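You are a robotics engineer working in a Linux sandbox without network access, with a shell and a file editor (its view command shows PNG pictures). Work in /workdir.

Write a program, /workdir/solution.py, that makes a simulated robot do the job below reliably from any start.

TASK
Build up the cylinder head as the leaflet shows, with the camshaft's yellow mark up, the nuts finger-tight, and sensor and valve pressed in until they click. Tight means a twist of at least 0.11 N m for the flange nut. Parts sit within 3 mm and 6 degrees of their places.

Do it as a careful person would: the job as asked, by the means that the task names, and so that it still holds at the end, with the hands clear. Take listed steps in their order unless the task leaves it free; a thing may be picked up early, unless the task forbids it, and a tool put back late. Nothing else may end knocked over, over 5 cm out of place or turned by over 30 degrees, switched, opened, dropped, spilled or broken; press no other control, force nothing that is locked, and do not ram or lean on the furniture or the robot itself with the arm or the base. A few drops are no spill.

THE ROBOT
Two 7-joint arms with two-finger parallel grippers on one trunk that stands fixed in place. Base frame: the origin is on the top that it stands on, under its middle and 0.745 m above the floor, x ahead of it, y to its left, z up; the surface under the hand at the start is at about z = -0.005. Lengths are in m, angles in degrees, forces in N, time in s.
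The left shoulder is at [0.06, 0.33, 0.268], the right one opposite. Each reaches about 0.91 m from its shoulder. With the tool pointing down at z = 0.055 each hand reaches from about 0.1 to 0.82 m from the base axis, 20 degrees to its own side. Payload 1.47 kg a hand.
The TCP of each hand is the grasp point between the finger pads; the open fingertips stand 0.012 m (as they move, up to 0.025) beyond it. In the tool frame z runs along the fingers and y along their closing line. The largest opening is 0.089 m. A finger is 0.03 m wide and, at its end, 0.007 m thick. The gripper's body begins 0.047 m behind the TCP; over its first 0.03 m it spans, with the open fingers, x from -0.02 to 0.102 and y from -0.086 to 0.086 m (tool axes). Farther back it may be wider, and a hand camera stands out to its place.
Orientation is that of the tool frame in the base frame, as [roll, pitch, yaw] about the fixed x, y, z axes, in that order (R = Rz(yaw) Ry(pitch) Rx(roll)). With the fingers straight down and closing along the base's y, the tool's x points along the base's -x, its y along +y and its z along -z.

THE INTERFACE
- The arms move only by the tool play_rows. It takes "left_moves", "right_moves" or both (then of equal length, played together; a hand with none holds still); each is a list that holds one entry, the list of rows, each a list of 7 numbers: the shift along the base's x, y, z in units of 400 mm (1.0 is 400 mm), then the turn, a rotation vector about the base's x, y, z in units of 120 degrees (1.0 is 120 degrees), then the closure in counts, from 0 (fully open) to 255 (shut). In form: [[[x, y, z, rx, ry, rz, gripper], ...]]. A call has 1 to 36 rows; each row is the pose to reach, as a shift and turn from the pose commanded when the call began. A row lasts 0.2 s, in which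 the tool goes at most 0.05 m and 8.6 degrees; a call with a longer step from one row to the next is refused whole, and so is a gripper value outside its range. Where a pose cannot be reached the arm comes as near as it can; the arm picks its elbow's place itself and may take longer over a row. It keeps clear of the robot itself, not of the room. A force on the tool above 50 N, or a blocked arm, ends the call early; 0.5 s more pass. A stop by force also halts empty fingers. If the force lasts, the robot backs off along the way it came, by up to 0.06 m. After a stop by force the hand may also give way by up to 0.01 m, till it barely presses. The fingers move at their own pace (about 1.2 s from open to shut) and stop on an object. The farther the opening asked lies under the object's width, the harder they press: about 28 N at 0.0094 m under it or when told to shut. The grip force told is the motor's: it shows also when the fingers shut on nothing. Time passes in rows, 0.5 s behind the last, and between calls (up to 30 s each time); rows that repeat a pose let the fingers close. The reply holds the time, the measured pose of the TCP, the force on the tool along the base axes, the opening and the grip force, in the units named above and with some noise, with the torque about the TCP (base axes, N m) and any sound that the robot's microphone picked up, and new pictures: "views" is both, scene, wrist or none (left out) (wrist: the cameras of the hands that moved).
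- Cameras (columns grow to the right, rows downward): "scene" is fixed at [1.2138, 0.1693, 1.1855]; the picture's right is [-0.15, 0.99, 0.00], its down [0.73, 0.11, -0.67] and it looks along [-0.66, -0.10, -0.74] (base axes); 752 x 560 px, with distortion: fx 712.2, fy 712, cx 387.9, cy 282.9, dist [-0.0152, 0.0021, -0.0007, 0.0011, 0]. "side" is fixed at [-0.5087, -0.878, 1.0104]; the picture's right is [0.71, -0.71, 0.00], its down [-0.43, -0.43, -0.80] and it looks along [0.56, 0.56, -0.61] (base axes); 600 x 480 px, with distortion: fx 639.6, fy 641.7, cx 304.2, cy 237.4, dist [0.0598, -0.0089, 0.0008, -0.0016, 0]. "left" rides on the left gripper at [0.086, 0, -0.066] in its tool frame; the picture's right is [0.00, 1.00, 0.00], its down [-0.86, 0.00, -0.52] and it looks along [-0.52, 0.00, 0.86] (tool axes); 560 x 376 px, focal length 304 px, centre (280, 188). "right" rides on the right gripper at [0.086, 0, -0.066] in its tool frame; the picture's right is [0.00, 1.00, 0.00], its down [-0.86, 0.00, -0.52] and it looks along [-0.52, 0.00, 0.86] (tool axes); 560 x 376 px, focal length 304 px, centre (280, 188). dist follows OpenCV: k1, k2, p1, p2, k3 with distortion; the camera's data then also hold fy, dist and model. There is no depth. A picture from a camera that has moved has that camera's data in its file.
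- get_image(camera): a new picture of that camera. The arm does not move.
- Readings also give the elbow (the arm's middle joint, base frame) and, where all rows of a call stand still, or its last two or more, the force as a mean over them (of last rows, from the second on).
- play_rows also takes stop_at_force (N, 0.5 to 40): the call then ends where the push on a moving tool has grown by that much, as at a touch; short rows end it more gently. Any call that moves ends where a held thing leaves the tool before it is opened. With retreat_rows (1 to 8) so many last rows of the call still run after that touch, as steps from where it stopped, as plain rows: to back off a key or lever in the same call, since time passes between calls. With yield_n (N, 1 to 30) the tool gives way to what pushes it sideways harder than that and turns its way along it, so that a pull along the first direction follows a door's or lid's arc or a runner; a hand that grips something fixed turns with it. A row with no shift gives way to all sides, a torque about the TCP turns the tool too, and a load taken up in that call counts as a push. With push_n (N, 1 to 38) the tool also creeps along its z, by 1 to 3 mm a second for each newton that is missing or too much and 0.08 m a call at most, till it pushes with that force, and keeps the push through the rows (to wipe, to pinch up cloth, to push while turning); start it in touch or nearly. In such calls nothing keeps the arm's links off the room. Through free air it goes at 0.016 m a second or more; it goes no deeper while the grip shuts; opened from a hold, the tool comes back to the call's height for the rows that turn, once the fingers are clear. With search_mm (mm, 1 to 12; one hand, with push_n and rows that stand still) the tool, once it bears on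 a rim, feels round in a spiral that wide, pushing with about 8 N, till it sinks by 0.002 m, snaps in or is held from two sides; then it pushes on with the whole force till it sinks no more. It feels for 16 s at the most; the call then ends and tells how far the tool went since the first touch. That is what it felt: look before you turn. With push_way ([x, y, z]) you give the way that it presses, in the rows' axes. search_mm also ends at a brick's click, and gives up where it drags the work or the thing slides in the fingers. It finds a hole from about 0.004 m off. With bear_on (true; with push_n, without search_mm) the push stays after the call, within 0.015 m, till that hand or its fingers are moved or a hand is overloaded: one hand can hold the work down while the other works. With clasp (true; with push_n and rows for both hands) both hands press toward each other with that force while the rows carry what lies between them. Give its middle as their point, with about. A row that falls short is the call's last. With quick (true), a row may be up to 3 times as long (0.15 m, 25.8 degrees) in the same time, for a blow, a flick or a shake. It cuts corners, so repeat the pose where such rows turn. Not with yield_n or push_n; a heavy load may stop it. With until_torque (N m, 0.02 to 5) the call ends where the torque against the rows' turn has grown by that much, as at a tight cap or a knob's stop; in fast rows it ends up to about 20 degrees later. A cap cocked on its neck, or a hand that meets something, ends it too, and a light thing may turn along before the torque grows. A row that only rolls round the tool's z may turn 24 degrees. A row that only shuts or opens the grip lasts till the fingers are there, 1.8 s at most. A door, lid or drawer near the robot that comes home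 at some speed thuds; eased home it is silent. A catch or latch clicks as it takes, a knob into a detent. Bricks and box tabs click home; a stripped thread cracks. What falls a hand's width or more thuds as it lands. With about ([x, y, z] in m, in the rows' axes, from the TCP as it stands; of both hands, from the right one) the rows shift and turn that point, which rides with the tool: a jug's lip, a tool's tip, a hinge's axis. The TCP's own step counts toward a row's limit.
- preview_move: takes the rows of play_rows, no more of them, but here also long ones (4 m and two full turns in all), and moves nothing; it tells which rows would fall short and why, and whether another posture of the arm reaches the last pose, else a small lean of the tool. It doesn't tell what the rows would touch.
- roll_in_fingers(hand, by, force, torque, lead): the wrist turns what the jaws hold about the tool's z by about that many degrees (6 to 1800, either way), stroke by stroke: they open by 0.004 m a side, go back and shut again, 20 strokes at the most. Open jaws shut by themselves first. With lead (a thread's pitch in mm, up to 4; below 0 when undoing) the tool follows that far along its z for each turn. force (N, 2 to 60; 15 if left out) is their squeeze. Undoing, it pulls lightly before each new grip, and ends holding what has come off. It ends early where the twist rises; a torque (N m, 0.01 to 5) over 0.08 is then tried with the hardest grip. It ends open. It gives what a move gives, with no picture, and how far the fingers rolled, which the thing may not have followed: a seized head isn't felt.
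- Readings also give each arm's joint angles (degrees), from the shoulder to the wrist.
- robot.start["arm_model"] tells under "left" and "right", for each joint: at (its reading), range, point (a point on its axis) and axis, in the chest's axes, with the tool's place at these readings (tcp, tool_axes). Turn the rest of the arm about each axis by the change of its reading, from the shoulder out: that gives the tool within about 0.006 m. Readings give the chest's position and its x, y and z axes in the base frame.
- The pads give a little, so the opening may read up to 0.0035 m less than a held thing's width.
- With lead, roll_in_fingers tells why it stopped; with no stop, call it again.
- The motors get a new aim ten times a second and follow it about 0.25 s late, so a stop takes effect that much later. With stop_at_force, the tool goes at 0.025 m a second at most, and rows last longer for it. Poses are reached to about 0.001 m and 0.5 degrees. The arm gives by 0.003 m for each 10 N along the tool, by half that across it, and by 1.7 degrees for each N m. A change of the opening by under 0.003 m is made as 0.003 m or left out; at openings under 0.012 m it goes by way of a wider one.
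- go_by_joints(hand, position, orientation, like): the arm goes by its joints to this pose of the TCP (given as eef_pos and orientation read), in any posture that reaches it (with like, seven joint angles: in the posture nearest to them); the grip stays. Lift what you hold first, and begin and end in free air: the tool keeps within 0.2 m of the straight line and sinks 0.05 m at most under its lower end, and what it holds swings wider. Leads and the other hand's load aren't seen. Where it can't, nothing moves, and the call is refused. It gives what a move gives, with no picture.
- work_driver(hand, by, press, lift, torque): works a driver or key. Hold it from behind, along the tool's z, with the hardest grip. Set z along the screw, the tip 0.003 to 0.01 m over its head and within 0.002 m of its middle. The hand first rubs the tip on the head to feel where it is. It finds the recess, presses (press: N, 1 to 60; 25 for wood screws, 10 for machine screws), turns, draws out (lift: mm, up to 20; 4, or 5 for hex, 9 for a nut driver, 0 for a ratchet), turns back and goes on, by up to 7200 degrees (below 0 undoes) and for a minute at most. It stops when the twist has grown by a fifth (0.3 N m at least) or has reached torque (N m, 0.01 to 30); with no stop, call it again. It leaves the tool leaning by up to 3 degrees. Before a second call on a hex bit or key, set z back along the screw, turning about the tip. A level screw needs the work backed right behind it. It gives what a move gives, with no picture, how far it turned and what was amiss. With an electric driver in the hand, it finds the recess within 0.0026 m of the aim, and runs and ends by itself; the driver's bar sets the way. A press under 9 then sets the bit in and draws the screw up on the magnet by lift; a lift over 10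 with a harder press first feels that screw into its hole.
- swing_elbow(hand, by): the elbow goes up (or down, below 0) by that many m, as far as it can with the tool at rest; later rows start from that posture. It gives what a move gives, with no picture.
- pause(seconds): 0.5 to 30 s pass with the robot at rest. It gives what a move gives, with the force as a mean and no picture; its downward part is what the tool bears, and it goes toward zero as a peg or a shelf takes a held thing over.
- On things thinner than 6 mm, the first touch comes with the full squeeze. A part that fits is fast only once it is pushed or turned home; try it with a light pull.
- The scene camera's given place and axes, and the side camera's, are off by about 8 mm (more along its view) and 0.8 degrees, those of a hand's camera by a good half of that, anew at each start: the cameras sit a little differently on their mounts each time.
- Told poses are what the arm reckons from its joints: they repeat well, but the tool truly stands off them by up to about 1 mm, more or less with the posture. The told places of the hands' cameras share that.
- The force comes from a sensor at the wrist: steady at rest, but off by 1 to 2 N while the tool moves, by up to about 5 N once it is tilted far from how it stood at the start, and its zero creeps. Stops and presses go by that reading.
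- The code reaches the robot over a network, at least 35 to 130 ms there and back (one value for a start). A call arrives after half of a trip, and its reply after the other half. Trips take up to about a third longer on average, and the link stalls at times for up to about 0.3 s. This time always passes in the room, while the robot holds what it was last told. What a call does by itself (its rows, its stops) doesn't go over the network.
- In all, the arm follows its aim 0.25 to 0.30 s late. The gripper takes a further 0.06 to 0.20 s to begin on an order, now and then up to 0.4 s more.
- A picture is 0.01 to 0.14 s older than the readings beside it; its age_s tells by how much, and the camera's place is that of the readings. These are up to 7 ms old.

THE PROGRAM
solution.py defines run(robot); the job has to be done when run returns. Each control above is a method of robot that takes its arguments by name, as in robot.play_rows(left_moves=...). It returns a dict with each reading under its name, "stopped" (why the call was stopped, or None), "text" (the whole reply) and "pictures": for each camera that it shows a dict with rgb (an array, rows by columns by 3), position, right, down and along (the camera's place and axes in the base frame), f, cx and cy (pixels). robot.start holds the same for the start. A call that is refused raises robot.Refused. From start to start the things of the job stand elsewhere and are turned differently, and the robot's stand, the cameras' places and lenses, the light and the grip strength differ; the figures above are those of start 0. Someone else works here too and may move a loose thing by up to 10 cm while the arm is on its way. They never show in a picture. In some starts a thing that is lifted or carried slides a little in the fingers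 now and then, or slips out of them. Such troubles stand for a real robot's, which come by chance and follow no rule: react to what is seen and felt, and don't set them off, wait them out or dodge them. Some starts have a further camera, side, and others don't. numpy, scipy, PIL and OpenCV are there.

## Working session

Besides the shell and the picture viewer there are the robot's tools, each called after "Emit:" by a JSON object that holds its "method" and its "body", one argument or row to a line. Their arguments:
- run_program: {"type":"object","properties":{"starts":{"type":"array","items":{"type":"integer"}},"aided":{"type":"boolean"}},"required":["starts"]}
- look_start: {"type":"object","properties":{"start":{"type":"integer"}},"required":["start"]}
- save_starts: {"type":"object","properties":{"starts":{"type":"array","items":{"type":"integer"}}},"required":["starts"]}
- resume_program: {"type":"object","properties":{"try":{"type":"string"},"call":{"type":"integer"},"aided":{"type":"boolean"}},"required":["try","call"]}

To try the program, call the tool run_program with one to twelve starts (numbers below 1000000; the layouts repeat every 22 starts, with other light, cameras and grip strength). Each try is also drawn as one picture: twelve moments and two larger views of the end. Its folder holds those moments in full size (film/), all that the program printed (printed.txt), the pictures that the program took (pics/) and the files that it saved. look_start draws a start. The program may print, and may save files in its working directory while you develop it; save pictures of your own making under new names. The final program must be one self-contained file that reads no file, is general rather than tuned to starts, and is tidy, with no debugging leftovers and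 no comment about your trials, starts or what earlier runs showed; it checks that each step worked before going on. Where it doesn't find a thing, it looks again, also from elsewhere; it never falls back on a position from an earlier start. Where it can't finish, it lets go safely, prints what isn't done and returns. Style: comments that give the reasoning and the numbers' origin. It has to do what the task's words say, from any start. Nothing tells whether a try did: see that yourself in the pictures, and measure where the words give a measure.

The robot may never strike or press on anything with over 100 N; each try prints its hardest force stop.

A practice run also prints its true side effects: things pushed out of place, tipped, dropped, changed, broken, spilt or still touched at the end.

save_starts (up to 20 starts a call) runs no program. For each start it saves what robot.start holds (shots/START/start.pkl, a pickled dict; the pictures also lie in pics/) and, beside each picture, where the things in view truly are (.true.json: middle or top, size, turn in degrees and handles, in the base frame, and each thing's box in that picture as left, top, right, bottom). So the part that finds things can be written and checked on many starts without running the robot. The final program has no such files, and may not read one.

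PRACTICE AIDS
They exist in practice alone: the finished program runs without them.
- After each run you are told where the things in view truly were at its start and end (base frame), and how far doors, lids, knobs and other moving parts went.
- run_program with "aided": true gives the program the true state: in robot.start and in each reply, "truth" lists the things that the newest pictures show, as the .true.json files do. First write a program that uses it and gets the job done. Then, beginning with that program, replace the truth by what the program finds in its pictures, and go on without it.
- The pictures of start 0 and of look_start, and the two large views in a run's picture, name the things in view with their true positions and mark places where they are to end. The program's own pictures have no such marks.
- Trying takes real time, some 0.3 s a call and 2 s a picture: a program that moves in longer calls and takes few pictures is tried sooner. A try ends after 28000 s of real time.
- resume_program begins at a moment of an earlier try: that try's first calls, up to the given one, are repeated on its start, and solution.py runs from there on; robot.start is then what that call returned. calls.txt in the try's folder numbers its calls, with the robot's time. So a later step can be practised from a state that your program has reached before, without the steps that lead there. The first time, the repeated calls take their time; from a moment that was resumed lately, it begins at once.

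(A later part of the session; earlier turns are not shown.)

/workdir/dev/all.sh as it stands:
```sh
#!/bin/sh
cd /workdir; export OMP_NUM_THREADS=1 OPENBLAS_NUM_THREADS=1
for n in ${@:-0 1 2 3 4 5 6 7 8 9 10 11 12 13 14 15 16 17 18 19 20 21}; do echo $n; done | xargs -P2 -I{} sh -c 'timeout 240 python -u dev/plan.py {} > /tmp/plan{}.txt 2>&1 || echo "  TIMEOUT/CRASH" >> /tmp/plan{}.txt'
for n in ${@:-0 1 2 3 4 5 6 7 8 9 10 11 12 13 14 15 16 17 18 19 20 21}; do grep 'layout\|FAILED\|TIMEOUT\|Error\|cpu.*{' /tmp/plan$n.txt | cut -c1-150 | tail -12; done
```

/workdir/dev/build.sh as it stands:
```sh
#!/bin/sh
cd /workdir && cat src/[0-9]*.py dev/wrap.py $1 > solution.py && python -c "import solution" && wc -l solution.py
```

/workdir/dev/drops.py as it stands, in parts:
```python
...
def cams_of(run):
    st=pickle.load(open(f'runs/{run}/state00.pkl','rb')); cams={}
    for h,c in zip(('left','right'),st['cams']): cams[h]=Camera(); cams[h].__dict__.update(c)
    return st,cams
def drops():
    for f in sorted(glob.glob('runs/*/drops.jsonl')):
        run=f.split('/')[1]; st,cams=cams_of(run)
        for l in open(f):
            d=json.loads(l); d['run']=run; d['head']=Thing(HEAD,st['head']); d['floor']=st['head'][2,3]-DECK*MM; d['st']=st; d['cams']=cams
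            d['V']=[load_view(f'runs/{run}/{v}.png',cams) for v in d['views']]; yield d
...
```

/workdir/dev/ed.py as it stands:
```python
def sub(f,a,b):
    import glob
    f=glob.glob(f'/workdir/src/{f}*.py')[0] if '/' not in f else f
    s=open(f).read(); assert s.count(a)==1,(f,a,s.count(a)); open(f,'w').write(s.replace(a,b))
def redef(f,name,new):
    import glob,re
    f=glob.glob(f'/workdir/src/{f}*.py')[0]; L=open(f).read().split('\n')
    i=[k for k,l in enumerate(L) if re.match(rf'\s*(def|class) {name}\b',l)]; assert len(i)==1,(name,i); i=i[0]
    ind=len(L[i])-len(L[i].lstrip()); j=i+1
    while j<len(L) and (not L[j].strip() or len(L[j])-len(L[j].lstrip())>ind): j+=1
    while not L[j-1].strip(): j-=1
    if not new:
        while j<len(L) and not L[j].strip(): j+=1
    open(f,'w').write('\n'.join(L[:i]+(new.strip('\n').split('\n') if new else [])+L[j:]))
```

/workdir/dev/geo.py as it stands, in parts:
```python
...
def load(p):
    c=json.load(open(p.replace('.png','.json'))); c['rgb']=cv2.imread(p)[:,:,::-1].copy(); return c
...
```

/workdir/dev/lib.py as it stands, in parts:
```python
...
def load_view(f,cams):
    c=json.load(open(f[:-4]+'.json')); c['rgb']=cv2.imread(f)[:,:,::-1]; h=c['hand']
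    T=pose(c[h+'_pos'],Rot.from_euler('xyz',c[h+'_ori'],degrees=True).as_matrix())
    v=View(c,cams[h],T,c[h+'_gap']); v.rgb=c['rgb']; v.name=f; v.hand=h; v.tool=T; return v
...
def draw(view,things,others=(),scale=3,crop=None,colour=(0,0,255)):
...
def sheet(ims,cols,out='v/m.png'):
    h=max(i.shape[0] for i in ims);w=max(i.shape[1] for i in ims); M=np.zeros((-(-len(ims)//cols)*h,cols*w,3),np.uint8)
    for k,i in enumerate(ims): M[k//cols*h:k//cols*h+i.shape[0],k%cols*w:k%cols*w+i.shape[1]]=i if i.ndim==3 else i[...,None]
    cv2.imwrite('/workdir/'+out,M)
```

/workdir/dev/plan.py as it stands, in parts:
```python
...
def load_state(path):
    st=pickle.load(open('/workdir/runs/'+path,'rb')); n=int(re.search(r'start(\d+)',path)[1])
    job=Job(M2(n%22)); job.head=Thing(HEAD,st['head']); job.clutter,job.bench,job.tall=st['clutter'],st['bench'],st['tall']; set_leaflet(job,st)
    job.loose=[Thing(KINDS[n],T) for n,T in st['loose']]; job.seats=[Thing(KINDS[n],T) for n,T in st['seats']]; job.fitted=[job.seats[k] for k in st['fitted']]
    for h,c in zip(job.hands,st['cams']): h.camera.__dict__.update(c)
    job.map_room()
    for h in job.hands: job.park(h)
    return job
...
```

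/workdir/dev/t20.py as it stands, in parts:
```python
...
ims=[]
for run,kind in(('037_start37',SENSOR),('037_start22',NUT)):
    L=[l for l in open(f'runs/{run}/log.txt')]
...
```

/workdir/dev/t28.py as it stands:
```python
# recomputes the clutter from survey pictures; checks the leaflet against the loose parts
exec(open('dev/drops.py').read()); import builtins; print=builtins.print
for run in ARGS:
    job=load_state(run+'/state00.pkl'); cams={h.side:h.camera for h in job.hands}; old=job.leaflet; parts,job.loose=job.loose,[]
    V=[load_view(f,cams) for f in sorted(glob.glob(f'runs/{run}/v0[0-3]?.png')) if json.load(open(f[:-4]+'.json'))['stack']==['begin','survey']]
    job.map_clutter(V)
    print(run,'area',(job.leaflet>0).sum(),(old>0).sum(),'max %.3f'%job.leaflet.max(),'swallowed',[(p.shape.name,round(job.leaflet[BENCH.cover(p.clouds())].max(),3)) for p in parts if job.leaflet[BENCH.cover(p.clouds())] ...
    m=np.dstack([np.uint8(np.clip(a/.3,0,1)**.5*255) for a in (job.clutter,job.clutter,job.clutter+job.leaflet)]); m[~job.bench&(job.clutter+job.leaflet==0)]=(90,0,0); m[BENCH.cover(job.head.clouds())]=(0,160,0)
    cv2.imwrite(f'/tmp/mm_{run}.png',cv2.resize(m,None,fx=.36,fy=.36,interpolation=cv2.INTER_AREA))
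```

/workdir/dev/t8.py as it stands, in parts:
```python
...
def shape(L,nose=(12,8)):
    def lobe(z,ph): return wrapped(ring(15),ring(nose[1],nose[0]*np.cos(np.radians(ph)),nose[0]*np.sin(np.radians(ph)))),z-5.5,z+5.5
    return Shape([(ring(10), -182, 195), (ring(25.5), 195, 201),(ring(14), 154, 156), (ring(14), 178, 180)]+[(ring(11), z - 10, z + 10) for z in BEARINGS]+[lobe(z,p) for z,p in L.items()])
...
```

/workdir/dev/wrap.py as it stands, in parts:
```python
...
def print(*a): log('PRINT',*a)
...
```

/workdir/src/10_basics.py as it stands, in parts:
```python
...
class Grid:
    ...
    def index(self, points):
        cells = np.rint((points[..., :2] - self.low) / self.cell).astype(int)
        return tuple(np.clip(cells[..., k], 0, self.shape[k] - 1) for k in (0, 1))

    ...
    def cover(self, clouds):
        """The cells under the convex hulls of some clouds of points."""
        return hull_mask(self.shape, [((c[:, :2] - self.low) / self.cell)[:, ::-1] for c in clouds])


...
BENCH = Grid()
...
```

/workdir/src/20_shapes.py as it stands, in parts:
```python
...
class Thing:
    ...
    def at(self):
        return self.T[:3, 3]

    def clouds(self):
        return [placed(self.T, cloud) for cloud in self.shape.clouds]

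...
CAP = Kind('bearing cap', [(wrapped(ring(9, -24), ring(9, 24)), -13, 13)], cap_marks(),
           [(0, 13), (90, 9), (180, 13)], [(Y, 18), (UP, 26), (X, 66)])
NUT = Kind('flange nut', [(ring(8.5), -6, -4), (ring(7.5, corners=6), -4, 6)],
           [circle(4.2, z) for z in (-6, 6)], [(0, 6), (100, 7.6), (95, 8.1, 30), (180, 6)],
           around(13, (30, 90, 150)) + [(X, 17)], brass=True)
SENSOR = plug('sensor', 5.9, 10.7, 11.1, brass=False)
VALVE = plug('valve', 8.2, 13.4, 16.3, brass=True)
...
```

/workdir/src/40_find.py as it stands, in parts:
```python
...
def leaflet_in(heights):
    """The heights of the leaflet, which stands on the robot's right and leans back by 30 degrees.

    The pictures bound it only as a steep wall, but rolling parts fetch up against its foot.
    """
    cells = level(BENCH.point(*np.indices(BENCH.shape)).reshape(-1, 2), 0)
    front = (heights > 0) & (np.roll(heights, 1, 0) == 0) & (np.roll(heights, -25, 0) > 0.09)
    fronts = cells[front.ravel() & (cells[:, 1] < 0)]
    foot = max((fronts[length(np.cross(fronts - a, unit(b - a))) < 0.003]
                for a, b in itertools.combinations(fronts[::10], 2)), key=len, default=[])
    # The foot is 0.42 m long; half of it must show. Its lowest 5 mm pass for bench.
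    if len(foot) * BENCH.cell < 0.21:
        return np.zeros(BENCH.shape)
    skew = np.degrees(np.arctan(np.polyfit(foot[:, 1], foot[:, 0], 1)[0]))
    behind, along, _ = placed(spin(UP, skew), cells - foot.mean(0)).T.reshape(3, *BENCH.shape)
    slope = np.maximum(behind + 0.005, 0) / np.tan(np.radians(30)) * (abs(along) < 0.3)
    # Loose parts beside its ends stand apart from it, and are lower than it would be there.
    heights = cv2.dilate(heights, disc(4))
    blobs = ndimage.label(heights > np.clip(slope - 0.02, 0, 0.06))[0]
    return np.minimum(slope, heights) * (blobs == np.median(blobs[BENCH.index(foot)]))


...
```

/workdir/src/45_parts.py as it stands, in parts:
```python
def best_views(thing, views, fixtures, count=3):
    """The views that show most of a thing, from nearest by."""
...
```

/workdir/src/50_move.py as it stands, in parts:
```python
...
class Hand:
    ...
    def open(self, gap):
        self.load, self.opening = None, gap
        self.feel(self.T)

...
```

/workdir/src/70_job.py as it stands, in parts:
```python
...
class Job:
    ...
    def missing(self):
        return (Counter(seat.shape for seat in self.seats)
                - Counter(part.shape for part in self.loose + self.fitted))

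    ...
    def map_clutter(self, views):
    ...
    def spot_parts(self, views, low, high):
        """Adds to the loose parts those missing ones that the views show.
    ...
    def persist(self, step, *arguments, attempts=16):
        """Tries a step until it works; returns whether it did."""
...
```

View /workdir/v/m.png

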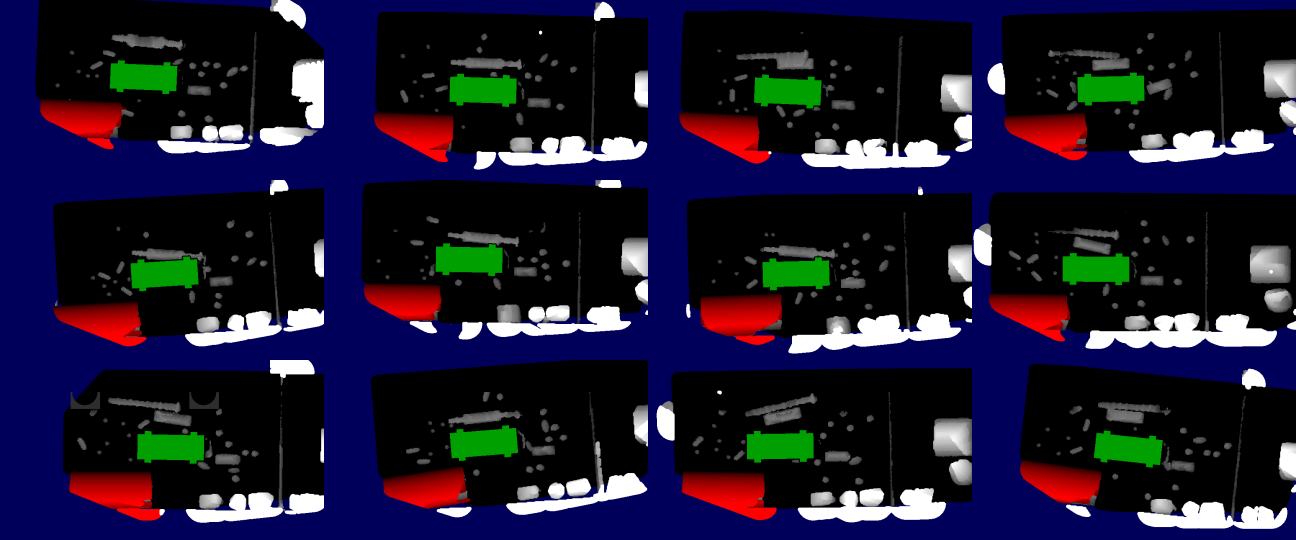

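```bash
cd /workdir; cat > /tmp/t29.py <<'E'
exec(open('dev/drops.py').read()); import builtins; print=builtins.print
run='037_start22'
job=load_state(run+'/state00.pkl'); cams={h.side:h.camera for h in job.hands}; parts,job.loose=job.loose,[]
V=[load_view(f,cams) for f in sorted(glob.glob(f'runs/{run}/v0[0-3]?.png')) if json.load(open(f[:-4]+'.json'))['stack']==['begin','survey']]
job.map_clutter(V); job.inspect=lambda p:print('inspect',p.shape.name,p.at) or False; job.setbacks=0
job.spot_parts(V,(-0.04,-0.74),(0.78,0.96)); print('missing',{k.name:v for k,v in job.missing().items()})
cap=max((p for p in parts if p.shape is CAP),key=lambda p:p.at[0]); print(cap.at,[p.at for p in job.loose if p.shape is CAP])
i,j=BENCH.index(cap.at); m=np.dstack([np.uint8(np.clip(a/.3,0,1)**.5*255) for a in (job.clutter,job.clutter,job.clutter+job.leaflet)]); m[BENCH.cover(cap.clouds()),1]=160
ims=[cv2.resize(m[i-50:i+50,j-50:j+50],None,fx=4,fy=4,interpolation=0)]+[draw(v,[cap],crop=70) for v in best_views(cap,V,[job.head])]; sheet(ims,4)
fit=lambda *a,**k:(1,100); recognise=lambda *a,**k:1; job.portraits=lambda:[]; job.inspect=lambda p:True
job.fitted=job.seats[:9]; job.loose=[p for p in job.loose if p.shape in (CAP,NUT,SENSOR,VALVE)]
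for s in job.seats[9:12]: print(job.persist(job.install,s,attempts=2))
E
OMP_NUM_THREADS=1 timeout 280 python /tmp/t29.py 2>&1 | cut -c1-160 | tail -30
```

```text
inspect flange nut [ 0.1706 -0.4016  0.0012]
missing {'flange nut': 1}
[ 0.5055 -0.0927  0.0082] [array([ 0.5055, -0.0927,  0.0082]), array([ 0.2409, -0.2646,  0.0082]), array([ 0.1762, -0.1945,  0.0082])]
True
True
  LAY bearing cap [ 0.555 -0.025  0.03 ] yaw -110 lean -6
True
```

View /workdir/v/m.png

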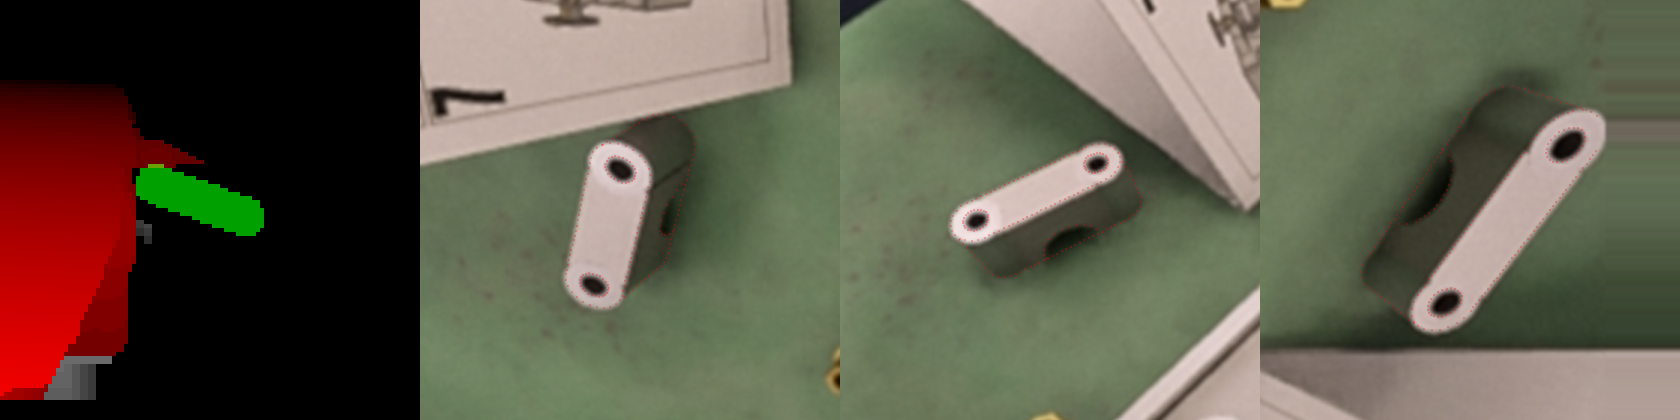

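```bash
cd /workdir; cat > /tmp/e4.py <<'E'
exec(open('dev/ed.py').read())
sub('40',"""    slope = np.maximum(behind + 0.005, 0) / np.tan(np.radians(30)) * (abs(along) < 0.3)
""","""    within = (-0.3 < along) & (along < along[BENCH.index(foot)].max() + 0.014)
    slope = np.maximum(behind + 0.005, 0) / np.tan(np.radians(30)) * within
""")
E
python /tmp/e4.py; export OMP_NUM_THREADS=1; rm -f /tmp/mm_*; (timeout 280 python dev/t28.py 040_start{31,34,35,36,39,40} > /tmp/a.txt 2>&1 &); timeout 280 python dev/t28.py 040_start{41,42,43,59,67} 037_start22; sleep 3; cat /tmp/a.txt; timeout 280 python /tmp/t29.py 2>&1 | cut -c1-160 | tail -4; timeout 250 sh dev/all.sh 8 15; df -h /workdir | tail -1; du -sh runs
```

```text
040_start41 area 18870 20119 max 0.304 swallowed []
040_start42 area 21019 24329 max 0.304 swallowed []
040_start43 area 19585 23137 max 0.304 swallowed []
040_start59 area 21794 23546 max 0.304 swallowed []
040_start67 area 18403 21584 max 0.304 swallowed []
037_start22 area 20175 21381 max 0.304 swallowed []
040_start31 area 19553 20548 max 0.304 swallowed []
040_start34 area 18545 20824 max 0.304 swallowed []
040_start35 area 20285 21311 max 0.304 swallowed []
040_start36 area 20020 20894 max 0.304 swallowed []
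040_start39 area 17720 20326 max 0.304 swallowed []
040_start40 area 24525 27299 max 0.304 swallowed []
True
True
  LAY bearing cap [ 0.557 -0.034  0.024] yaw 40 lean 7
True
layout 8
  cpu 142 {'J': 201, 'r': 422} H 19 19 20 20 20 20 20 20 21 21 21 21 21 21 21 21 22 22 22 24 29 legs 59 portraits 4
layout 15
  cpu 89 {'J': 184, 'r': 386} H 20 20 21 21 21 21 21 21 21 21 21 21 21 22 22 22 27 29 legs 53 portraits 4
/dev/vda        252G   12G   70G  15% /
9.0G	runs
```

```bash
cd /workdir; sed -i 's/>5400/>6600/' dev/wrap.py; sh dev/build.sh
```

```text
2192 solution.py
```

Emit:
{"method": "run_program", "body": {
  "starts": [110,115,116,118,119,123,125,127,128,129,130,131],
  "aided": false
}}

```text
start 110: the program ran to its end; ended at 2612 s after 1107 calls; force stops 0; side effects: none; picture: runs/041_start110/film.png
truly, at the start (base frame, m): exhaust tappet middle [0.234, 0.34, 0.008], turned -69.0 degrees; inlet tappet middle [0.353, 0.438, 0.008], turned -10.0 degrees; inlet tappet middle [0.509, 0.204, 0.008], turned 87.0 degrees; exhaust tappet middle [0.29, 0.315, 0.008], turned 175.0 degrees; exhaust tappet middle [0.259, 0.554, 0.008], turned -17.0 degrees; inlet tappet middle [0.538, 0.354, 0.008], turned 62.0 degrees; inlet tappet middle [0.244, 0.266, 0.008], turned 120.0 degrees; exhaust tappet middle [0.243, 0.401, 0.008], turned -116.0 degrees; camshaft middle [0.108, 0.014, 0.034], turned -96.0 degrees; bearing cap middle [0.505, -0.094, 0.008], turned 160.0 degrees; bearing cap middle [0.176, -0.196, 0.008], turned 164.0 degrees; bearing cap middle [0.241, -0.265, 0.008], turned -153.0 degrees; flange nut middle [0.439, -0.03, 0.001], turned -34.0 degrees; flange nut middle [0.352, -0.484, 0.001], turned -48.0 degrees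; flange nut middle [0.17, -0.403, 0.001], turned 45.0 degrees; flange nut middle [0.299, -0.314, 0.001], turned -20.0 degrees
truly, at the end (base frame, m): exhaust tappet middle [0.309, 0.026, 0.106], turned -176.0 degrees; inlet tappet middle [0.31, 0.061, 0.106], turned 106.0 degrees; inlet tappet middle [0.303, -0.105, 0.106], turned -50.0 degrees; exhaust tappet middle [0.302, -0.141, 0.106], turned 53.0 degrees; exhaust tappet middle [0.306, -0.034, 0.106], turned -34.0 degrees; inlet tappet middle [0.312, 0.097, 0.106], turned 151.0 degrees; inlet tappet middle [0.305, -0.069, 0.106], turned 162.0 degrees; exhaust tappet middle [0.314, 0.133, 0.106], turned -74.0 degrees; camshaft middle [0.308, 0.004, 0.135], turned -93.0 degrees; bearing cap middle [0.3, -0.17, 0.149], turned 87.0 degrees; bearing cap middle [0.308, -0.004, 0.149], turned -93.0 degrees; bearing cap middle [0.315, 0.162, 0.149], turned 87.0 degrees; flange nut middle [0.284, -0.003, 0.168], turned 130.0 degrees; flange nut middle [0.339, 0.162, 0.168], turned 164.0 degrees; flange nut middle [0.324, -0.172, 0.168], turned 176.0 degrees; flange nut middle [0.291, 0.164, 0.168], turned 131.0 degrees

start 115: the program ran to its end; ended at 2685 s after 1107 calls; force stops 0; side effects: none; picture: runs/041_start115/film.png
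truly, at the start (base frame, m): exhaust tappet middle [0.515, 0.429, 0.007], turned -71.0 degrees; inlet tappet middle [0.402, 0.6, 0.007], turned 8.0 degrees; inlet tappet middle [0.538, 0.064, 0.007], turned 19.0 degrees; exhaust tappet middle [0.275, 0.33, 0.007], turned 112.0 degrees; exhaust tappet middle [0.219, 0.378, 0.007], turned -161.0 degrees; inlet tappet middle [0.307, 0.471, 0.007], turned -100.0 degrees; inlet tappet middle [0.313, 0.275, 0.007], turned -111.0 degrees; exhaust tappet middle [0.394, 0.539, 0.007], turned -175.0 degrees; camshaft middle [0.145, -0.028, 0.019], turned -82.0 degrees; bearing cap middle [0.213, -0.42, 0.008], turned 77.0 degrees; bearing cap middle [0.318, -0.398, 0.008], turned 25.0 degrees; bearing cap middle [0.409, -0.424, 0.008], turned -89.0 degrees; flange nut middle [0.482, -0.021, 0.0], turned -170.0 degrees; flange nut middle [0.333, -0.186, 0.0], turned -10.0 degrees; flange nut middle [0.421, -0.175, 0.0], turned -104.0 degrees; flange nut middle [0.23, -0.22, 0.0], turned 24.0 degrees
truly, at the end (base frame, m): exhaust tappet middle [0.373, 0.082, 0.105], turned 0.0 degrees; inlet tappet middle [0.365, -0.013, 0.105], turned 138.0 degrees; inlet tappet middle [0.378, 0.153, 0.105], turned 177.0 degrees; exhaust tappet middle [0.368, 0.023, 0.105], turned 48.0 degrees; exhaust tappet middle [0.38, 0.189, 0.105], turned 49.0 degrees; inlet tappet middle [0.362, -0.048, 0.105], turned -149.0 degrees; inlet tappet middle [0.375, 0.117, 0.105], turned -116.0 degrees; exhaust tappet middle [0.36, -0.084, 0.105], turned -43.0 degrees; camshaft middle [0.371, 0.061, 0.135], turned -94.0 degrees; bearing cap middle [0.357, -0.114, 0.148], turned 85.0 degrees; bearing cap middle [0.384, 0.219, 0.148], turned -95.0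 degrees; bearing cap middle [0.37, 0.053, 0.148], turned -95.0 degrees; flange nut middle [0.346, 0.054, 0.167], turned 169.0 degrees; flange nut middle [0.407, 0.217, 0.167], turned 120.0 degrees; flange nut middle [0.359, 0.221, 0.167], turned -51.0 degrees; flange nut middle [0.394, 0.051, 0.167], turned 120.0 degrees

start 116: the program ran to its end; ended at 2549 s after 1034 calls; force stops 0; side effects: none; picture: runs/041_start116/film.png
truly, at the start (base frame, m): exhaust tappet middle [0.157, -0.023, 0.013], turned 134.0 degrees; inlet tappet middle [0.229, 0.257, 0.013], turned -126.0 degrees; inlet tappet middle [0.543, 0.153, 0.013], turned -64.0 degrees; exhaust tappet middle [0.165, 0.12, 0.013], turned -149.0 degrees; exhaust tappet middle [0.252, 0.176, 0.013], turned 33.0 degrees; inlet tappet middle [0.303, 0.425, 0.013], turned -139.0 degrees; inlet tappet middle [0.465, 0.402, 0.013], turned 91.0 degrees; exhaust tappet middle [0.356, 0.183, 0.013], turned -139.0 degrees; camshaft middle [0.238, -0.05, 0.039], turned -88.0 degrees; bearing cap middle [0.552, -0.018, 0.013], turned -37.0 degrees; bearing cap middle [0.152, -0.423, 0.013], turned 55.0 degrees; bearing cap middle [0.392, -0.351, 0.013], turned -102.0 degrees; flange nut middle [0.179, -0.309, 0.006], turned 6.0 degrees; flange nut middle [0.353, -0.441, 0.006], turned -175.0 degrees; flange nut middle [0.152, -0.195, 0.006], turned 36.0 degrees; flange nut middle [0.268, -0.405, 0.006], turned 6.0 degrees
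truly, at the end (base frame, m): exhaust tappet middle [0.39, -0.082, 0.111], turned -149.0 degrees; inlet tappet middle [0.392, -0.153, 0.111], turned -127.0 degrees; inlet tappet middle [0.386, 0.013, 0.111], turned -33.0 degrees; exhaust tappet middle [0.388, -0.022, 0.111], turned -101.0 degrees; exhaust tappet middle [0.383, 0.084, 0.111], turned -115.0 degrees; inlet tappet middle [0.391, -0.117, 0.111], turned 28.0 degrees; inlet tappet middle [0.385, 0.049, 0.111], turned -86.0 degrees; exhaust tappet middle [0.394, -0.189, 0.111], turned -167.0 degrees; camshaft middle [0.388, -0.044, 0.14], turned -88.0 degrees; bearing cap middle [0.389, -0.053, 0.153], turned -88.0 degrees; bearing cap middle [0.382, 0.114, 0.153], turned -88.0 degrees; bearing cap middle [0.396, -0.219, 0.153], turned 93.0 degrees; flange nut middle [0.419, -0.218, 0.173], turned -53.0 degrees; flange nut middle [0.358, 0.114, 0.173], turned 93.0 degrees; flange nut middle [0.365, -0.053, 0.173], turned -20.0 degrees; flange nut middle [0.371, -0.22, 0.173], turned -166.0 degrees

start 118: the program ran to its end; ended at 2901 s after 1277 calls; force stops 0; side effects: none; picture: runs/041_start118/film.png
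truly, at the start (base frame, m): exhaust tappet middle [0.154, -0.051, 0.006], turned 91.0 degrees; inlet tappet middle [0.442, 0.533, 0.006], turned -52.0 degrees; inlet tappet middle [0.218, 0.542, 0.006], turned 90.0 degrees; exhaust tappet middle [0.299, 0.478, 0.006], turned 35.0 degrees; exhaust tappet middle [0.137, 0.241, 0.006], turned 81.0 degrees; inlet tappet middle [0.585, 0.126, 0.006], turned 110.0 degrees; inlet tappet middle [0.304, 0.306, 0.006], turned -118.0 degrees; exhaust tappet middle [0.171, 0.591, 0.006], turned -114.0 degrees; camshaft middle [0.221, 0.157, 0.032], turned -83.0 degrees; bearing cap middle [0.18, -0.253, 0.006], turned -9.0 degrees; bearing cap middle [0.141, -0.133, 0.006], turned -102.0 degrees; bearing cap middle [0.434, -0.361, 0.006], turned 120.0 degrees; flange nut middle [0.24, -0.108, -0.001], turned -82.0 degrees; flange nut middle [0.493, -0.124, -0.001], turned 144.0 degrees; flange nut middle [0.216, -0.179, -0.001], turned 69.0 degrees; flange nut middle [0.466, 0.03, -0.001], turned -156.0 degrees
truly, at the end (base frame, m): exhaust tappet middle [0.367, 0.124, 0.104], turned 166.0 degrees; inlet tappet middle [0.379, -0.006, 0.104], turned -2.0 degrees; inlet tappet middle [0.376, 0.03, 0.104], turned -159.0 degrees; exhaust tappet middle [0.382, -0.042, 0.104], turned 175.0 degrees; exhaust tappet middle [0.357, 0.231, 0.104], turned 25.0 degrees; inlet tappet middle [0.364, 0.159, 0.104], turned -46.0 degrees; inlet tappet middle [0.36, 0.195, 0.104], turned -67.0 degrees; exhaust tappet middle [0.373, 0.064, 0.104], turned -124.0 degrees; camshaft middle [0.369, 0.103, 0.133], turned -85.0 degrees; bearing cap middle [0.385, -0.072, 0.147], turned 95.0 degrees; bearing cap middle [0.355, 0.26, 0.147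], turned -85.0 degrees; bearing cap middle [0.37, 0.094, 0.147], turned 94.0 degrees; flange nut middle [0.378, 0.263, 0.166], turned -36.0 degrees; flange nut middle [0.394, 0.097, 0.166], turned -170.0 degrees; flange nut middle [0.346, 0.092, 0.166], turned -102.0 degrees; flange nut middle [0.409, -0.07, 0.166], turned -111.0 degrees

start 119: the program ran to its end; ended at 2510 s after 1017 calls; force stops 0; side effects: none; picture: runs/041_start119/film.png
truly, at the start (base frame, m): exhaust tappet middle [0.155, 0.062, 0.013], turned -75.0 degrees; inlet tappet middle [0.293, 0.138, 0.013], turned 127.0 degrees; inlet tappet middle [0.297, 0.329, 0.013], turned -23.0 degrees; exhaust tappet middle [0.265, 0.581, 0.013], turned -68.0 degrees; exhaust tappet middle [0.082, 0.088, 0.013], turned 8.0 degrees; inlet tappet middle [0.313, 0.385, 0.013], turned -35.0 degrees; inlet tappet middle [0.471, 0.509, 0.013], turned -14.0 degrees; exhaust tappet middle [0.228, 0.477, 0.013], turned 0.0 degrees; camshaft middle [0.23, 0.096, 0.039], turned -92.0 degrees; bearing cap middle [0.298, -0.221, 0.013], turned -174.0 degrees; bearing cap middle [0.371, -0.149, 0.013], turned -163.0 degrees; bearing cap middle [0.413, -0.356, 0.013], turned 112.0 degrees; flange nut middle [0.491, -0.176, 0.006], turned 106.0 degrees; flange nut middle [0.138, -0.223, 0.006], turned 43.0 degrees; flange nut middle [0.333, -0.297, 0.006], turned 50.0 degrees; flange nut middle [0.412, -0.257, 0.006], turned -138.0 degrees
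truly, at the end (base frame, m): exhaust tappet middle [0.376, -0.053, 0.111], turned -151.0 degrees; inlet tappet middle [0.382, 0.148, 0.111], turned -145.0 degrees; inlet tappet middle [0.377, -0.018, 0.111], turned 172.0 degrees; exhaust tappet middle [0.381, 0.113, 0.111], turned -129.0 degrees; exhaust tappet middle [0.379, 0.053, 0.111], turned -99.0 degrees; inlet tappet middle [0.378, 0.019, 0.111], turned -83.0 degrees; inlet tappet middle [0.383, 0.184, 0.111], turned 137.0 degrees; exhaust tappet middle [0.384, 0.22, 0.111], turned 89.0 degrees; camshaft middle [0.38, 0.092, 0.14], turned -92.0 degrees; bearing cap middle [0.381, 0.083, 0.154], turned 88.0 degrees; bearing cap middle [0.375, -0.083, 0.154], turned -92.0 degrees; bearing cap middle [0.386, 0.25, 0.154], turned -92.0 degrees; flange nut middle [0.356, 0.084, 0.173], turned -156.0 degrees; flange nut middle [0.351, -0.083, 0.173], turned 89.0 degrees; flange nut middle [0.409, 0.249, 0.173], turned -59.0 degrees; flange nut middle [0.361, 0.251, 0.173], turned -107.0 degrees

start 123: the program ran to its end; ended at 2817 s after 1186 calls; force stops 0; side effects: none; picture: runs/041_start123/film.png
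truly, at the start (base frame, m): exhaust tappet middle [0.255, 0.189, 0.01], turned -97.0 degrees; inlet tappet middle [0.498, 0.005, 0.01], turned 45.0 degrees; inlet tappet middle [0.579, 0.085, 0.01], turned -75.0 degrees; exhaust tappet middle [0.08, 0.188, 0.01], turned -10.0 degrees; exhaust tappet middle [0.244, 0.306, 0.01], turned 52.0 degrees; inlet tappet middle [0.502, 0.108, 0.01], turned -111.0 degrees; inlet tappet middle [0.293, 0.428, 0.01], turned 37.0 degrees; exhaust tappet middle [0.162, 0.127, 0.01], turned 108.0 degrees; camshaft middle [0.176, -0.179, 0.017], turned 87.0 degrees; bearing cap middle [0.464, -0.245, 0.01], turned -136.0 degrees; bearing cap middle [0.366, -0.237, 0.01], turned 117.0 degrees; bearing cap middle [0.397, -0.356, 0.01], turned 151.0 degrees; flange nut middle [0.32, -0.434, 0.003], turned 63.0 degrees; flange nut middle [0.308, -0.348, 0.003], turned -101.0 degrees; flange nut middle [0.21, -0.277, 0.003], turned 83.0 degrees; flange nut middle [0.223, -0.329, 0.003], turned -61.0 degrees
truly, at the end (base frame, m): exhaust tappet middle [0.377, -0.166, 0.108], turned 165.0 degrees; inlet tappet middle [0.376, -0.094, 0.108], turned -14.0 degrees; inlet tappet middle [0.371, 0.072, 0.108], turned -74.0 degrees; exhaust tappet middle [0.373, 0.001, 0.108], turned 36.0 degrees; exhaust tappet middle [0.37, 0.107, 0.108], turned -123.0 degrees; inlet tappet middle [0.376, -0.131, 0.108], turned 177.0 degrees; inlet tappet middle [0.372, 0.036, 0.108], turned 68.0 degrees; exhaust tappet middle [0.374, -0.059, 0.108], turned 80.0 degrees; camshaft middle [0.374, -0.021, 0.137], turned -89.0 degrees; bearing cap middle [0.37, 0.137, 0.151], turned 91.0 degrees; bearing cap middle [0.377, -0.197, 0.151], turned 91.0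 degrees; bearing cap middle [0.374, -0.029, 0.151], turned -89.0 degrees; flange nut middle [0.354, -0.197, 0.17], turned 73.0 degrees; flange nut middle [0.346, 0.137, 0.17], turned -167.0 degrees; flange nut middle [0.35, -0.03, 0.17], turned 152.0 degrees; flange nut middle [0.402, -0.196, 0.17], turned -56.0 degrees

start 125: the program ran to its end; ended at 1556 s after 922 calls; force stops 0; side effects: none; picture: runs/041_start125/film.png
truly, at the start (base frame, m): exhaust tappet middle [0.543, 0.182, 0.009], turned -12.0 degrees; inlet tappet middle [0.3, 0.17, 0.009], turned 160.0 degrees; inlet tappet middle [0.448, 0.138, 0.009], turned -141.0 degrees; exhaust tappet middle [0.204, 0.43, 0.009], turned 71.0 degrees; exhaust tappet middle [0.176, 0.282, 0.009], turned 168.0 degrees; inlet tappet middle [0.256, 0.321, 0.009], turned -115.0 degrees; inlet tappet middle [0.552, 0.367, 0.009], turned -77.0 degrees; exhaust tappet middle [0.234, 0.212, 0.009], turned -154.0 degrees; camshaft middle [0.135, -0.069, 0.016], turned -76.0 degrees; bearing cap middle [0.151, -0.383, 0.009], turned -123.0 degrees; bearing cap middle [0.33, -0.524, 0.009], turned -137.0 degrees; bearing cap middle [0.407, -0.296, 0.009], turned -138.0 degrees; flange nut middle [0.418, -0.355, 0.002], turned 4.0 degrees; flange nut middle [0.333, -0.27, 0.002], turned -64.0 degrees; flange nut middle [0.243, -0.435, 0.002], turned 13.0 degrees; flange nut middle [0.375, -0.422, 0.002], turned -161.0 degrees
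truly, at the end (base frame, m): exhaust tappet middle [0.359, -0.096, 0.107], turned 34.0 degrees; inlet tappet middle [0.357, -0.001, 0.107], turned -4.0 degrees; inlet tappet middle [0.357, 0.035, 0.107], turned 59.0 degrees; exhaust tappet middle [0.356, 0.071, 0.107], turned -152.0 degrees; exhaust tappet middle [0.358, -0.036, 0.107], turned 150.0 degrees; inlet tappet middle [0.36, -0.167, 0.107], turned 67.0 degrees; inlet tappet middle [0.36, -0.131, 0.107], turned 168.0 degrees; exhaust tappet middle [0.36, -0.203, 0.107], turned 12.0 degrees; camshaft middle [0.532, 0.289, 0.016], turned -93.0 degrees; bearing cap middle [0.151, -0.383, 0.009], turned -123.0 degrees; bearing cap middle [0.33, -0.524, 0.009], turned -137.0 degrees; bearing cap middle [0.407, -0.296, 0.009], turned -138.0 degrees; flange nut middle [0.418, -0.355, 0.002], turned 4.0 degrees; flange nut middle [0.333, -0.27, 0.002], turned -64.0 degrees; flange nut middle [0.243, -0.435, 0.002], turned 13.0 degrees; flange nut middle [0.375, -0.422, 0.002], turned -161.0 degrees

start 127: the program ran to its end; ended at 1316 s after 926 calls; force stops 0; side effects: none; picture: runs/041_start127/film.png
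truly, at the start (base frame, m): exhaust tappet middle [0.323, 0.364, 0.011], turned 175.0 degrees; inlet tappet middle [0.448, -0.057, 0.011], turned 0.0 degrees; inlet tappet middle [0.28, 0.412, 0.011], turned 9.0 degrees; exhaust tappet middle [0.317, 0.286, 0.011], turned 49.0 degrees; exhaust tappet middle [0.423, 0.439, 0.011], turned 123.0 degrees; inlet tappet middle [0.341, 0.541, 0.011], turned -25.0 degrees; inlet tappet middle [0.357, 0.425, 0.011], turned 147.0 degrees; exhaust tappet middle [0.15, 0.351, 0.011], turned 171.0 degrees; camshaft middle [0.202, 0.081, 0.037], turned -96.0 degrees; bearing cap middle [0.099, -0.2, 0.011], turned 167.0 degrees; bearing cap middle [0.227, -0.286, 0.011], turned 177.0 degrees; bearing cap middle [0.376, -0.2, 0.011], turned -109.0 degrees; flange nut middle [0.417, -0.45, 0.004], turned -118.0 degrees; flange nut middle [0.381, -0.258, 0.004], turned -155.0 degrees; flange nut middle [0.306, -0.233, 0.004], turned -61.0 degrees; flange nut middle [0.327, -0.5, 0.004], turned 94.0 degrees
truly, at the end (base frame, m): exhaust tappet middle [0.319, -0.132, 0.109], turned 159.0 degrees; inlet tappet middle [0.323, 0.07, 0.109], turned -121.0 degrees; inlet tappet middle [0.32, -0.06, 0.109], turned 53.0 degrees; exhaust tappet middle [0.321, -0.025, 0.109], turned -87.0 degrees; exhaust tappet middle [0.322, 0.035, 0.109], turned 92.0 degrees; inlet tappet middle [0.319, -0.096, 0.109], turned 109.0 degrees; inlet tappet middle [0.324, 0.106, 0.109], turned -39.0 degrees; exhaust tappet middle [0.15, 0.351, 0.011], turned 171.0 degrees; camshaft middle [0.202, 0.081, 0.037], turned -96.0 degrees; bearing cap middle [0.099, -0.2, 0.011], turned 167.0 degrees; bearing cap middle [0.227, -0.286, 0.011], turned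 177.0 degrees; bearing cap middle [0.376, -0.2, 0.011], turned -109.0 degrees; flange nut middle [0.417, -0.45, 0.004], turned -118.0 degrees; flange nut middle [0.381, -0.258, 0.004], turned -155.0 degrees; flange nut middle [0.306, -0.233, 0.004], turned -61.0 degrees; flange nut middle [0.327, -0.5, 0.004], turned 94.0 degrees

start 128: the program ran to its end; ended at 2321 s after 918 calls; force stops 0; side effects: none; picture: runs/041_start128/film.png
truly, at the start (base frame, m): exhaust tappet middle [0.361, 0.282, 0.006], turned 15.0 degrees; inlet tappet middle [0.395, 0.35, 0.006], turned -49.0 degrees; inlet tappet middle [0.333, 0.346, 0.006], turned -43.0 degrees; exhaust tappet middle [0.535, 0.258, 0.006], turned 34.0 degrees; exhaust tappet middle [0.24, 0.297, 0.006], turned 99.0 degrees; inlet tappet middle [0.515, 0.118, 0.006], turned 82.0 degrees; inlet tappet middle [0.194, 0.408, 0.006], turned 80.0 degrees; exhaust tappet middle [0.581, 0.42, 0.006], turned -79.0 degrees; camshaft middle [0.277, 0.037, 0.032], turned -95.0 degrees; bearing cap middle [0.535, 0.034, 0.006], turned -111.0 degrees; bearing cap middle [0.325, -0.232, 0.006], turned -26.0 degrees; bearing cap middle [0.456, -0.224, 0.006], turned 36.0 degrees; flange nut middle [0.266, -0.167, -0.001], turned -159.0 degrees; flange nut middle [0.181, -0.144, -0.001], turned -78.0 degrees; flange nut middle [0.442, -0.437, -0.001], turned -69.0 degrees; flange nut middle [0.182, -0.107, -0.001], turned -28.0 degrees
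truly, at the end (base frame, m): exhaust tappet middle [0.404, -0.115, 0.104], turned 151.0 degrees; inlet tappet middle [0.402, -0.043, 0.104], turned -122.0 degrees; inlet tappet middle [0.399, 0.087, 0.104], turned 3.0 degrees; exhaust tappet middle [0.397, 0.159, 0.104], turned 155.0 degrees; exhaust tappet middle [0.399, 0.051, 0.104], turned 85.0 degrees; inlet tappet middle [0.403, -0.079, 0.104], turned -171.0 degrees; inlet tappet middle [0.398, 0.123, 0.104], turned -174.0 degrees; exhaust tappet middle [0.401, -0.008, 0.104], turned 42.0 degrees; camshaft middle [0.4, 0.031, 0.133], turned -89.0 degrees; bearing cap middle [0.404, -0.145, 0.147], turned -89.0 degrees; bearing cap middle [0.401, 0.022, 0.147], turned -89.0 degrees; bearing cap middle [0.396, 0.189, 0.147], turned 91.0 degrees; flange nut middle [0.428, -0.145, 0.166], turned 27.0 degrees; flange nut middle [0.376, 0.021, 0.166], turned -44.0 degrees; flange nut middle [0.372, 0.188, 0.166], turned 66.0 degrees; flange nut middle [0.424, 0.022, 0.166], turned -37.0 degrees

start 129: the program ran to its end; ended at 3117 s after 1371 calls; force stops 0; side effects: none; picture: runs/041_start129/film.png
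truly, at the start (base frame, m): exhaust tappet middle [0.288, 0.098, 0.009], turned -39.0 degrees; inlet tappet middle [0.443, 0.339, 0.009], turned 38.0 degrees; inlet tappet middle [0.211, 0.167, 0.009], turned 133.0 degrees; exhaust tappet middle [0.576, -0.008, 0.009], turned 69.0 degrees; exhaust tappet middle [0.118, 0.152, 0.009], turned -16.0 degrees; inlet tappet middle [0.208, 0.408, 0.009], turned -161.0 degrees; inlet tappet middle [0.561, 0.134, 0.009], turned 13.0 degrees; exhaust tappet middle [0.372, 0.191, 0.009], turned -132.0 degrees; camshaft middle [0.166, -0.19, 0.016], turned -95.0 degrees; bearing cap middle [0.314, -0.465, 0.009], turned -142.0 degrees; bearing cap middle [0.296, -0.565, 0.009], turned 148.0 degrees; bearing cap middle [0.412, -0.444, 0.009], turned 133.0 degrees; flange nut middle [0.177, -0.445, 0.002], turned -129.0 degrees; flange nut middle [0.22, -0.441, 0.002], turned -77.0 degrees; flange nut middle [0.306, -0.334, 0.002], turned -166.0 degrees; flange nut middle [0.371, -0.541, 0.002], turned -21.0 degrees
truly, at the end (base frame, m): exhaust tappet middle [0.373, -0.248, 0.107], turned 125.0 degrees; inlet tappet middle [0.374, -0.047, 0.107], turned 12.0 degrees; inlet tappet middle [0.373, -0.212, 0.107], turned 73.0 degrees; exhaust tappet middle [0.374, -0.081, 0.107], turned 69.0 degrees; exhaust tappet middle [0.375, 0.025, 0.107], turned 90.0 degrees; inlet tappet middle [0.374, -0.011, 0.107], turned -146.0 degrees; inlet tappet middle [0.373, -0.177, 0.107], turned -117.0 degrees; exhaust tappet middle [0.373, -0.142, 0.107], turned 33.0 degrees; camshaft middle [0.374, -0.103, 0.136], turned -90.0 degrees; bearing cap middle [0.372, -0.279, 0.15], turned 89.0 degrees; bearing cap middle [0.373, -0.111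, 0.15], turned -90.0 degrees; bearing cap middle [0.374, 0.055, 0.15], turned 90.0 degrees; flange nut middle [0.348, -0.278, 0.169], turned 127.0 degrees; flange nut middle [0.396, -0.279, 0.169], turned 125.0 degrees; flange nut middle [0.351, 0.056, 0.169], turned 51.0 degrees; flange nut middle [0.398, -0.112, 0.169], turned -41.0 degrees

start 130: the program ran to its end; ended at 2683 s after 1132 calls; force stops 0; side effects: none; picture: runs/041_start130/film.png
truly, at the start (base frame, m): exhaust tappet middle [0.168, 0.415, 0.003], turned -165.0 degrees; inlet tappet middle [0.401, 0.361, 0.003], turned 147.0 degrees; inlet tappet middle [0.538, 0.505, 0.003], turned -95.0 degrees; exhaust tappet middle [0.394, 0.559, 0.003], turned 151.0 degrees; exhaust tappet middle [0.4, 0.612, 0.003], turned 63.0 degrees; inlet tappet middle [0.284, 0.414, 0.003], turned 20.0 degrees; inlet tappet middle [0.347, 0.466, 0.003], turned 126.0 degrees; exhaust tappet middle [0.274, 0.225, 0.003], turned -13.0 degrees; camshaft middle [0.122, -0.004, 0.011], turned -96.0 degrees; bearing cap middle [0.159, -0.276, 0.004], turned 51.0 degrees; bearing cap middle [0.344, -0.346, 0.004], turned -61.0 degrees; bearing cap middle [0.234, -0.004, 0.004], turned 35.0 degrees; flange nut middle [0.231, -0.117, -0.004], turned -23.0 degrees; flange nut middle [0.214, -0.216, -0.004], turned -61.0 degrees; flange nut middle [0.342, -0.208, -0.004], turned 48.0 degrees; flange nut middle [0.433, -0.076, -0.004], turned -165.0 degrees
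truly, at the end (base frame, m): exhaust tappet middle [0.367, 0.284, 0.101], turned -150.0 degrees; inlet tappet middle [0.366, 0.249, 0.101], turned -109.0 degrees; inlet tappet middle [0.363, 0.083, 0.101], turned 26.0 degrees; exhaust tappet middle [0.365, 0.178, 0.101], turned 60.0 degrees; exhaust tappet middle [0.362, 0.01, 0.101], turned -28.0 degrees; inlet tappet middle [0.366, 0.213, 0.101], turned -131.0 degrees; inlet tappet middle [0.363, 0.047, 0.101], turned 19.0 degrees; exhaust tappet middle [0.364, 0.118, 0.101], turned 76.0 degrees; camshaft middle [0.365, 0.156, 0.131], turned -91.0 degrees; bearing cap middle [0.362, -0.019, 0.144], turned -91.0 degrees; bearing cap middle [0.365, 0.148, 0.144], turned 88.0 degrees; bearing cap middle [0.368, 0.314, 0.144], turned 89.0 degrees; flange nut middle [0.34, 0.148, 0.163], turned 132.0 degrees; flange nut middle [0.344, 0.315, 0.163], turned 13.0 degrees; flange nut middle [0.337, -0.019, 0.163], turned -48.0 degrees; flange nut middle [0.385, -0.02, 0.163], turned 171.0 degrees

start 131: the program ran to its end; ended at 2715 s after 1140 calls; force stops 0; side effects: none; picture: runs/041_start131/film.png
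truly, at the start (base frame, m): exhaust tappet middle [0.31, 0.526, 0.006], turned 34.0 degrees; inlet tappet middle [0.504, 0.043, 0.006], turned 166.0 degrees; inlet tappet middle [0.487, 0.337, 0.006], turned -157.0 degrees; exhaust tappet middle [0.168, 0.414, 0.006], turned 63.0 degrees; exhaust tappet middle [0.082, 0.174, 0.006], turned -29.0 degrees; inlet tappet middle [0.475, 0.396, 0.006], turned -14.0 degrees; inlet tappet middle [0.253, 0.478, 0.006], turned 165.0 degrees; exhaust tappet middle [0.32, 0.445, 0.006], turned 59.0 degrees; camshaft middle [0.197, 0.083, 0.032], turned -84.0 degrees; bearing cap middle [0.442, -0.25, 0.006], turned -177.0 degrees; bearing cap middle [0.072, 0.097, 0.006], turned -104.0 degrees; bearing cap middle [0.381, -0.31, 0.006], turned 11.0 degrees; flange nut middle [0.236, -0.143, -0.001], turned -133.0 degrees; flange nut middle [0.4, -0.211, -0.001], turned -122.0 degrees; flange nut middle [0.362, -0.119, -0.001], turned -91.0 degrees; flange nut middle [0.228, -0.214, -0.001], turned 82.0 degrees
truly, at the end (base frame, m): exhaust tappet middle [0.352, -0.05, 0.104], turned 144.0 degrees; inlet tappet middle [0.346, 0.022, 0.104], turned 171.0 degrees; inlet tappet middle [0.332, 0.187, 0.104], turned -168.0 degrees; exhaust tappet middle [0.33, 0.223, 0.104], turned -38.0 degrees; exhaust tappet middle [0.338, 0.117, 0.104], turned -85.0 degrees; inlet tappet middle [0.349, -0.014, 0.104], turned 141.0 degrees; inlet tappet middle [0.335, 0.151, 0.104], turned 21.0 degrees; exhaust tappet middle [0.343, 0.057, 0.104], turned -131.0 degrees; camshaft middle [0.34, 0.095, 0.133], turned -85.0 degrees; bearing cap middle [0.355, -0.08, 0.147], turned -86.0 degrees; bearing cap middle [0.34, 0.087, 0.147],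 turned -86.0 degrees; bearing cap middle [0.327, 0.254, 0.147], turned -85.0 degrees; flange nut middle [0.303, 0.251, 0.166], turned -43.0 degrees; flange nut middle [0.33, -0.082, 0.166], turned -42.0 degrees; flange nut middle [0.378, -0.078, 0.166], turned 69.0 degrees; flange nut middle [0.317, 0.085, 0.166], turned 18.0 degrees
```

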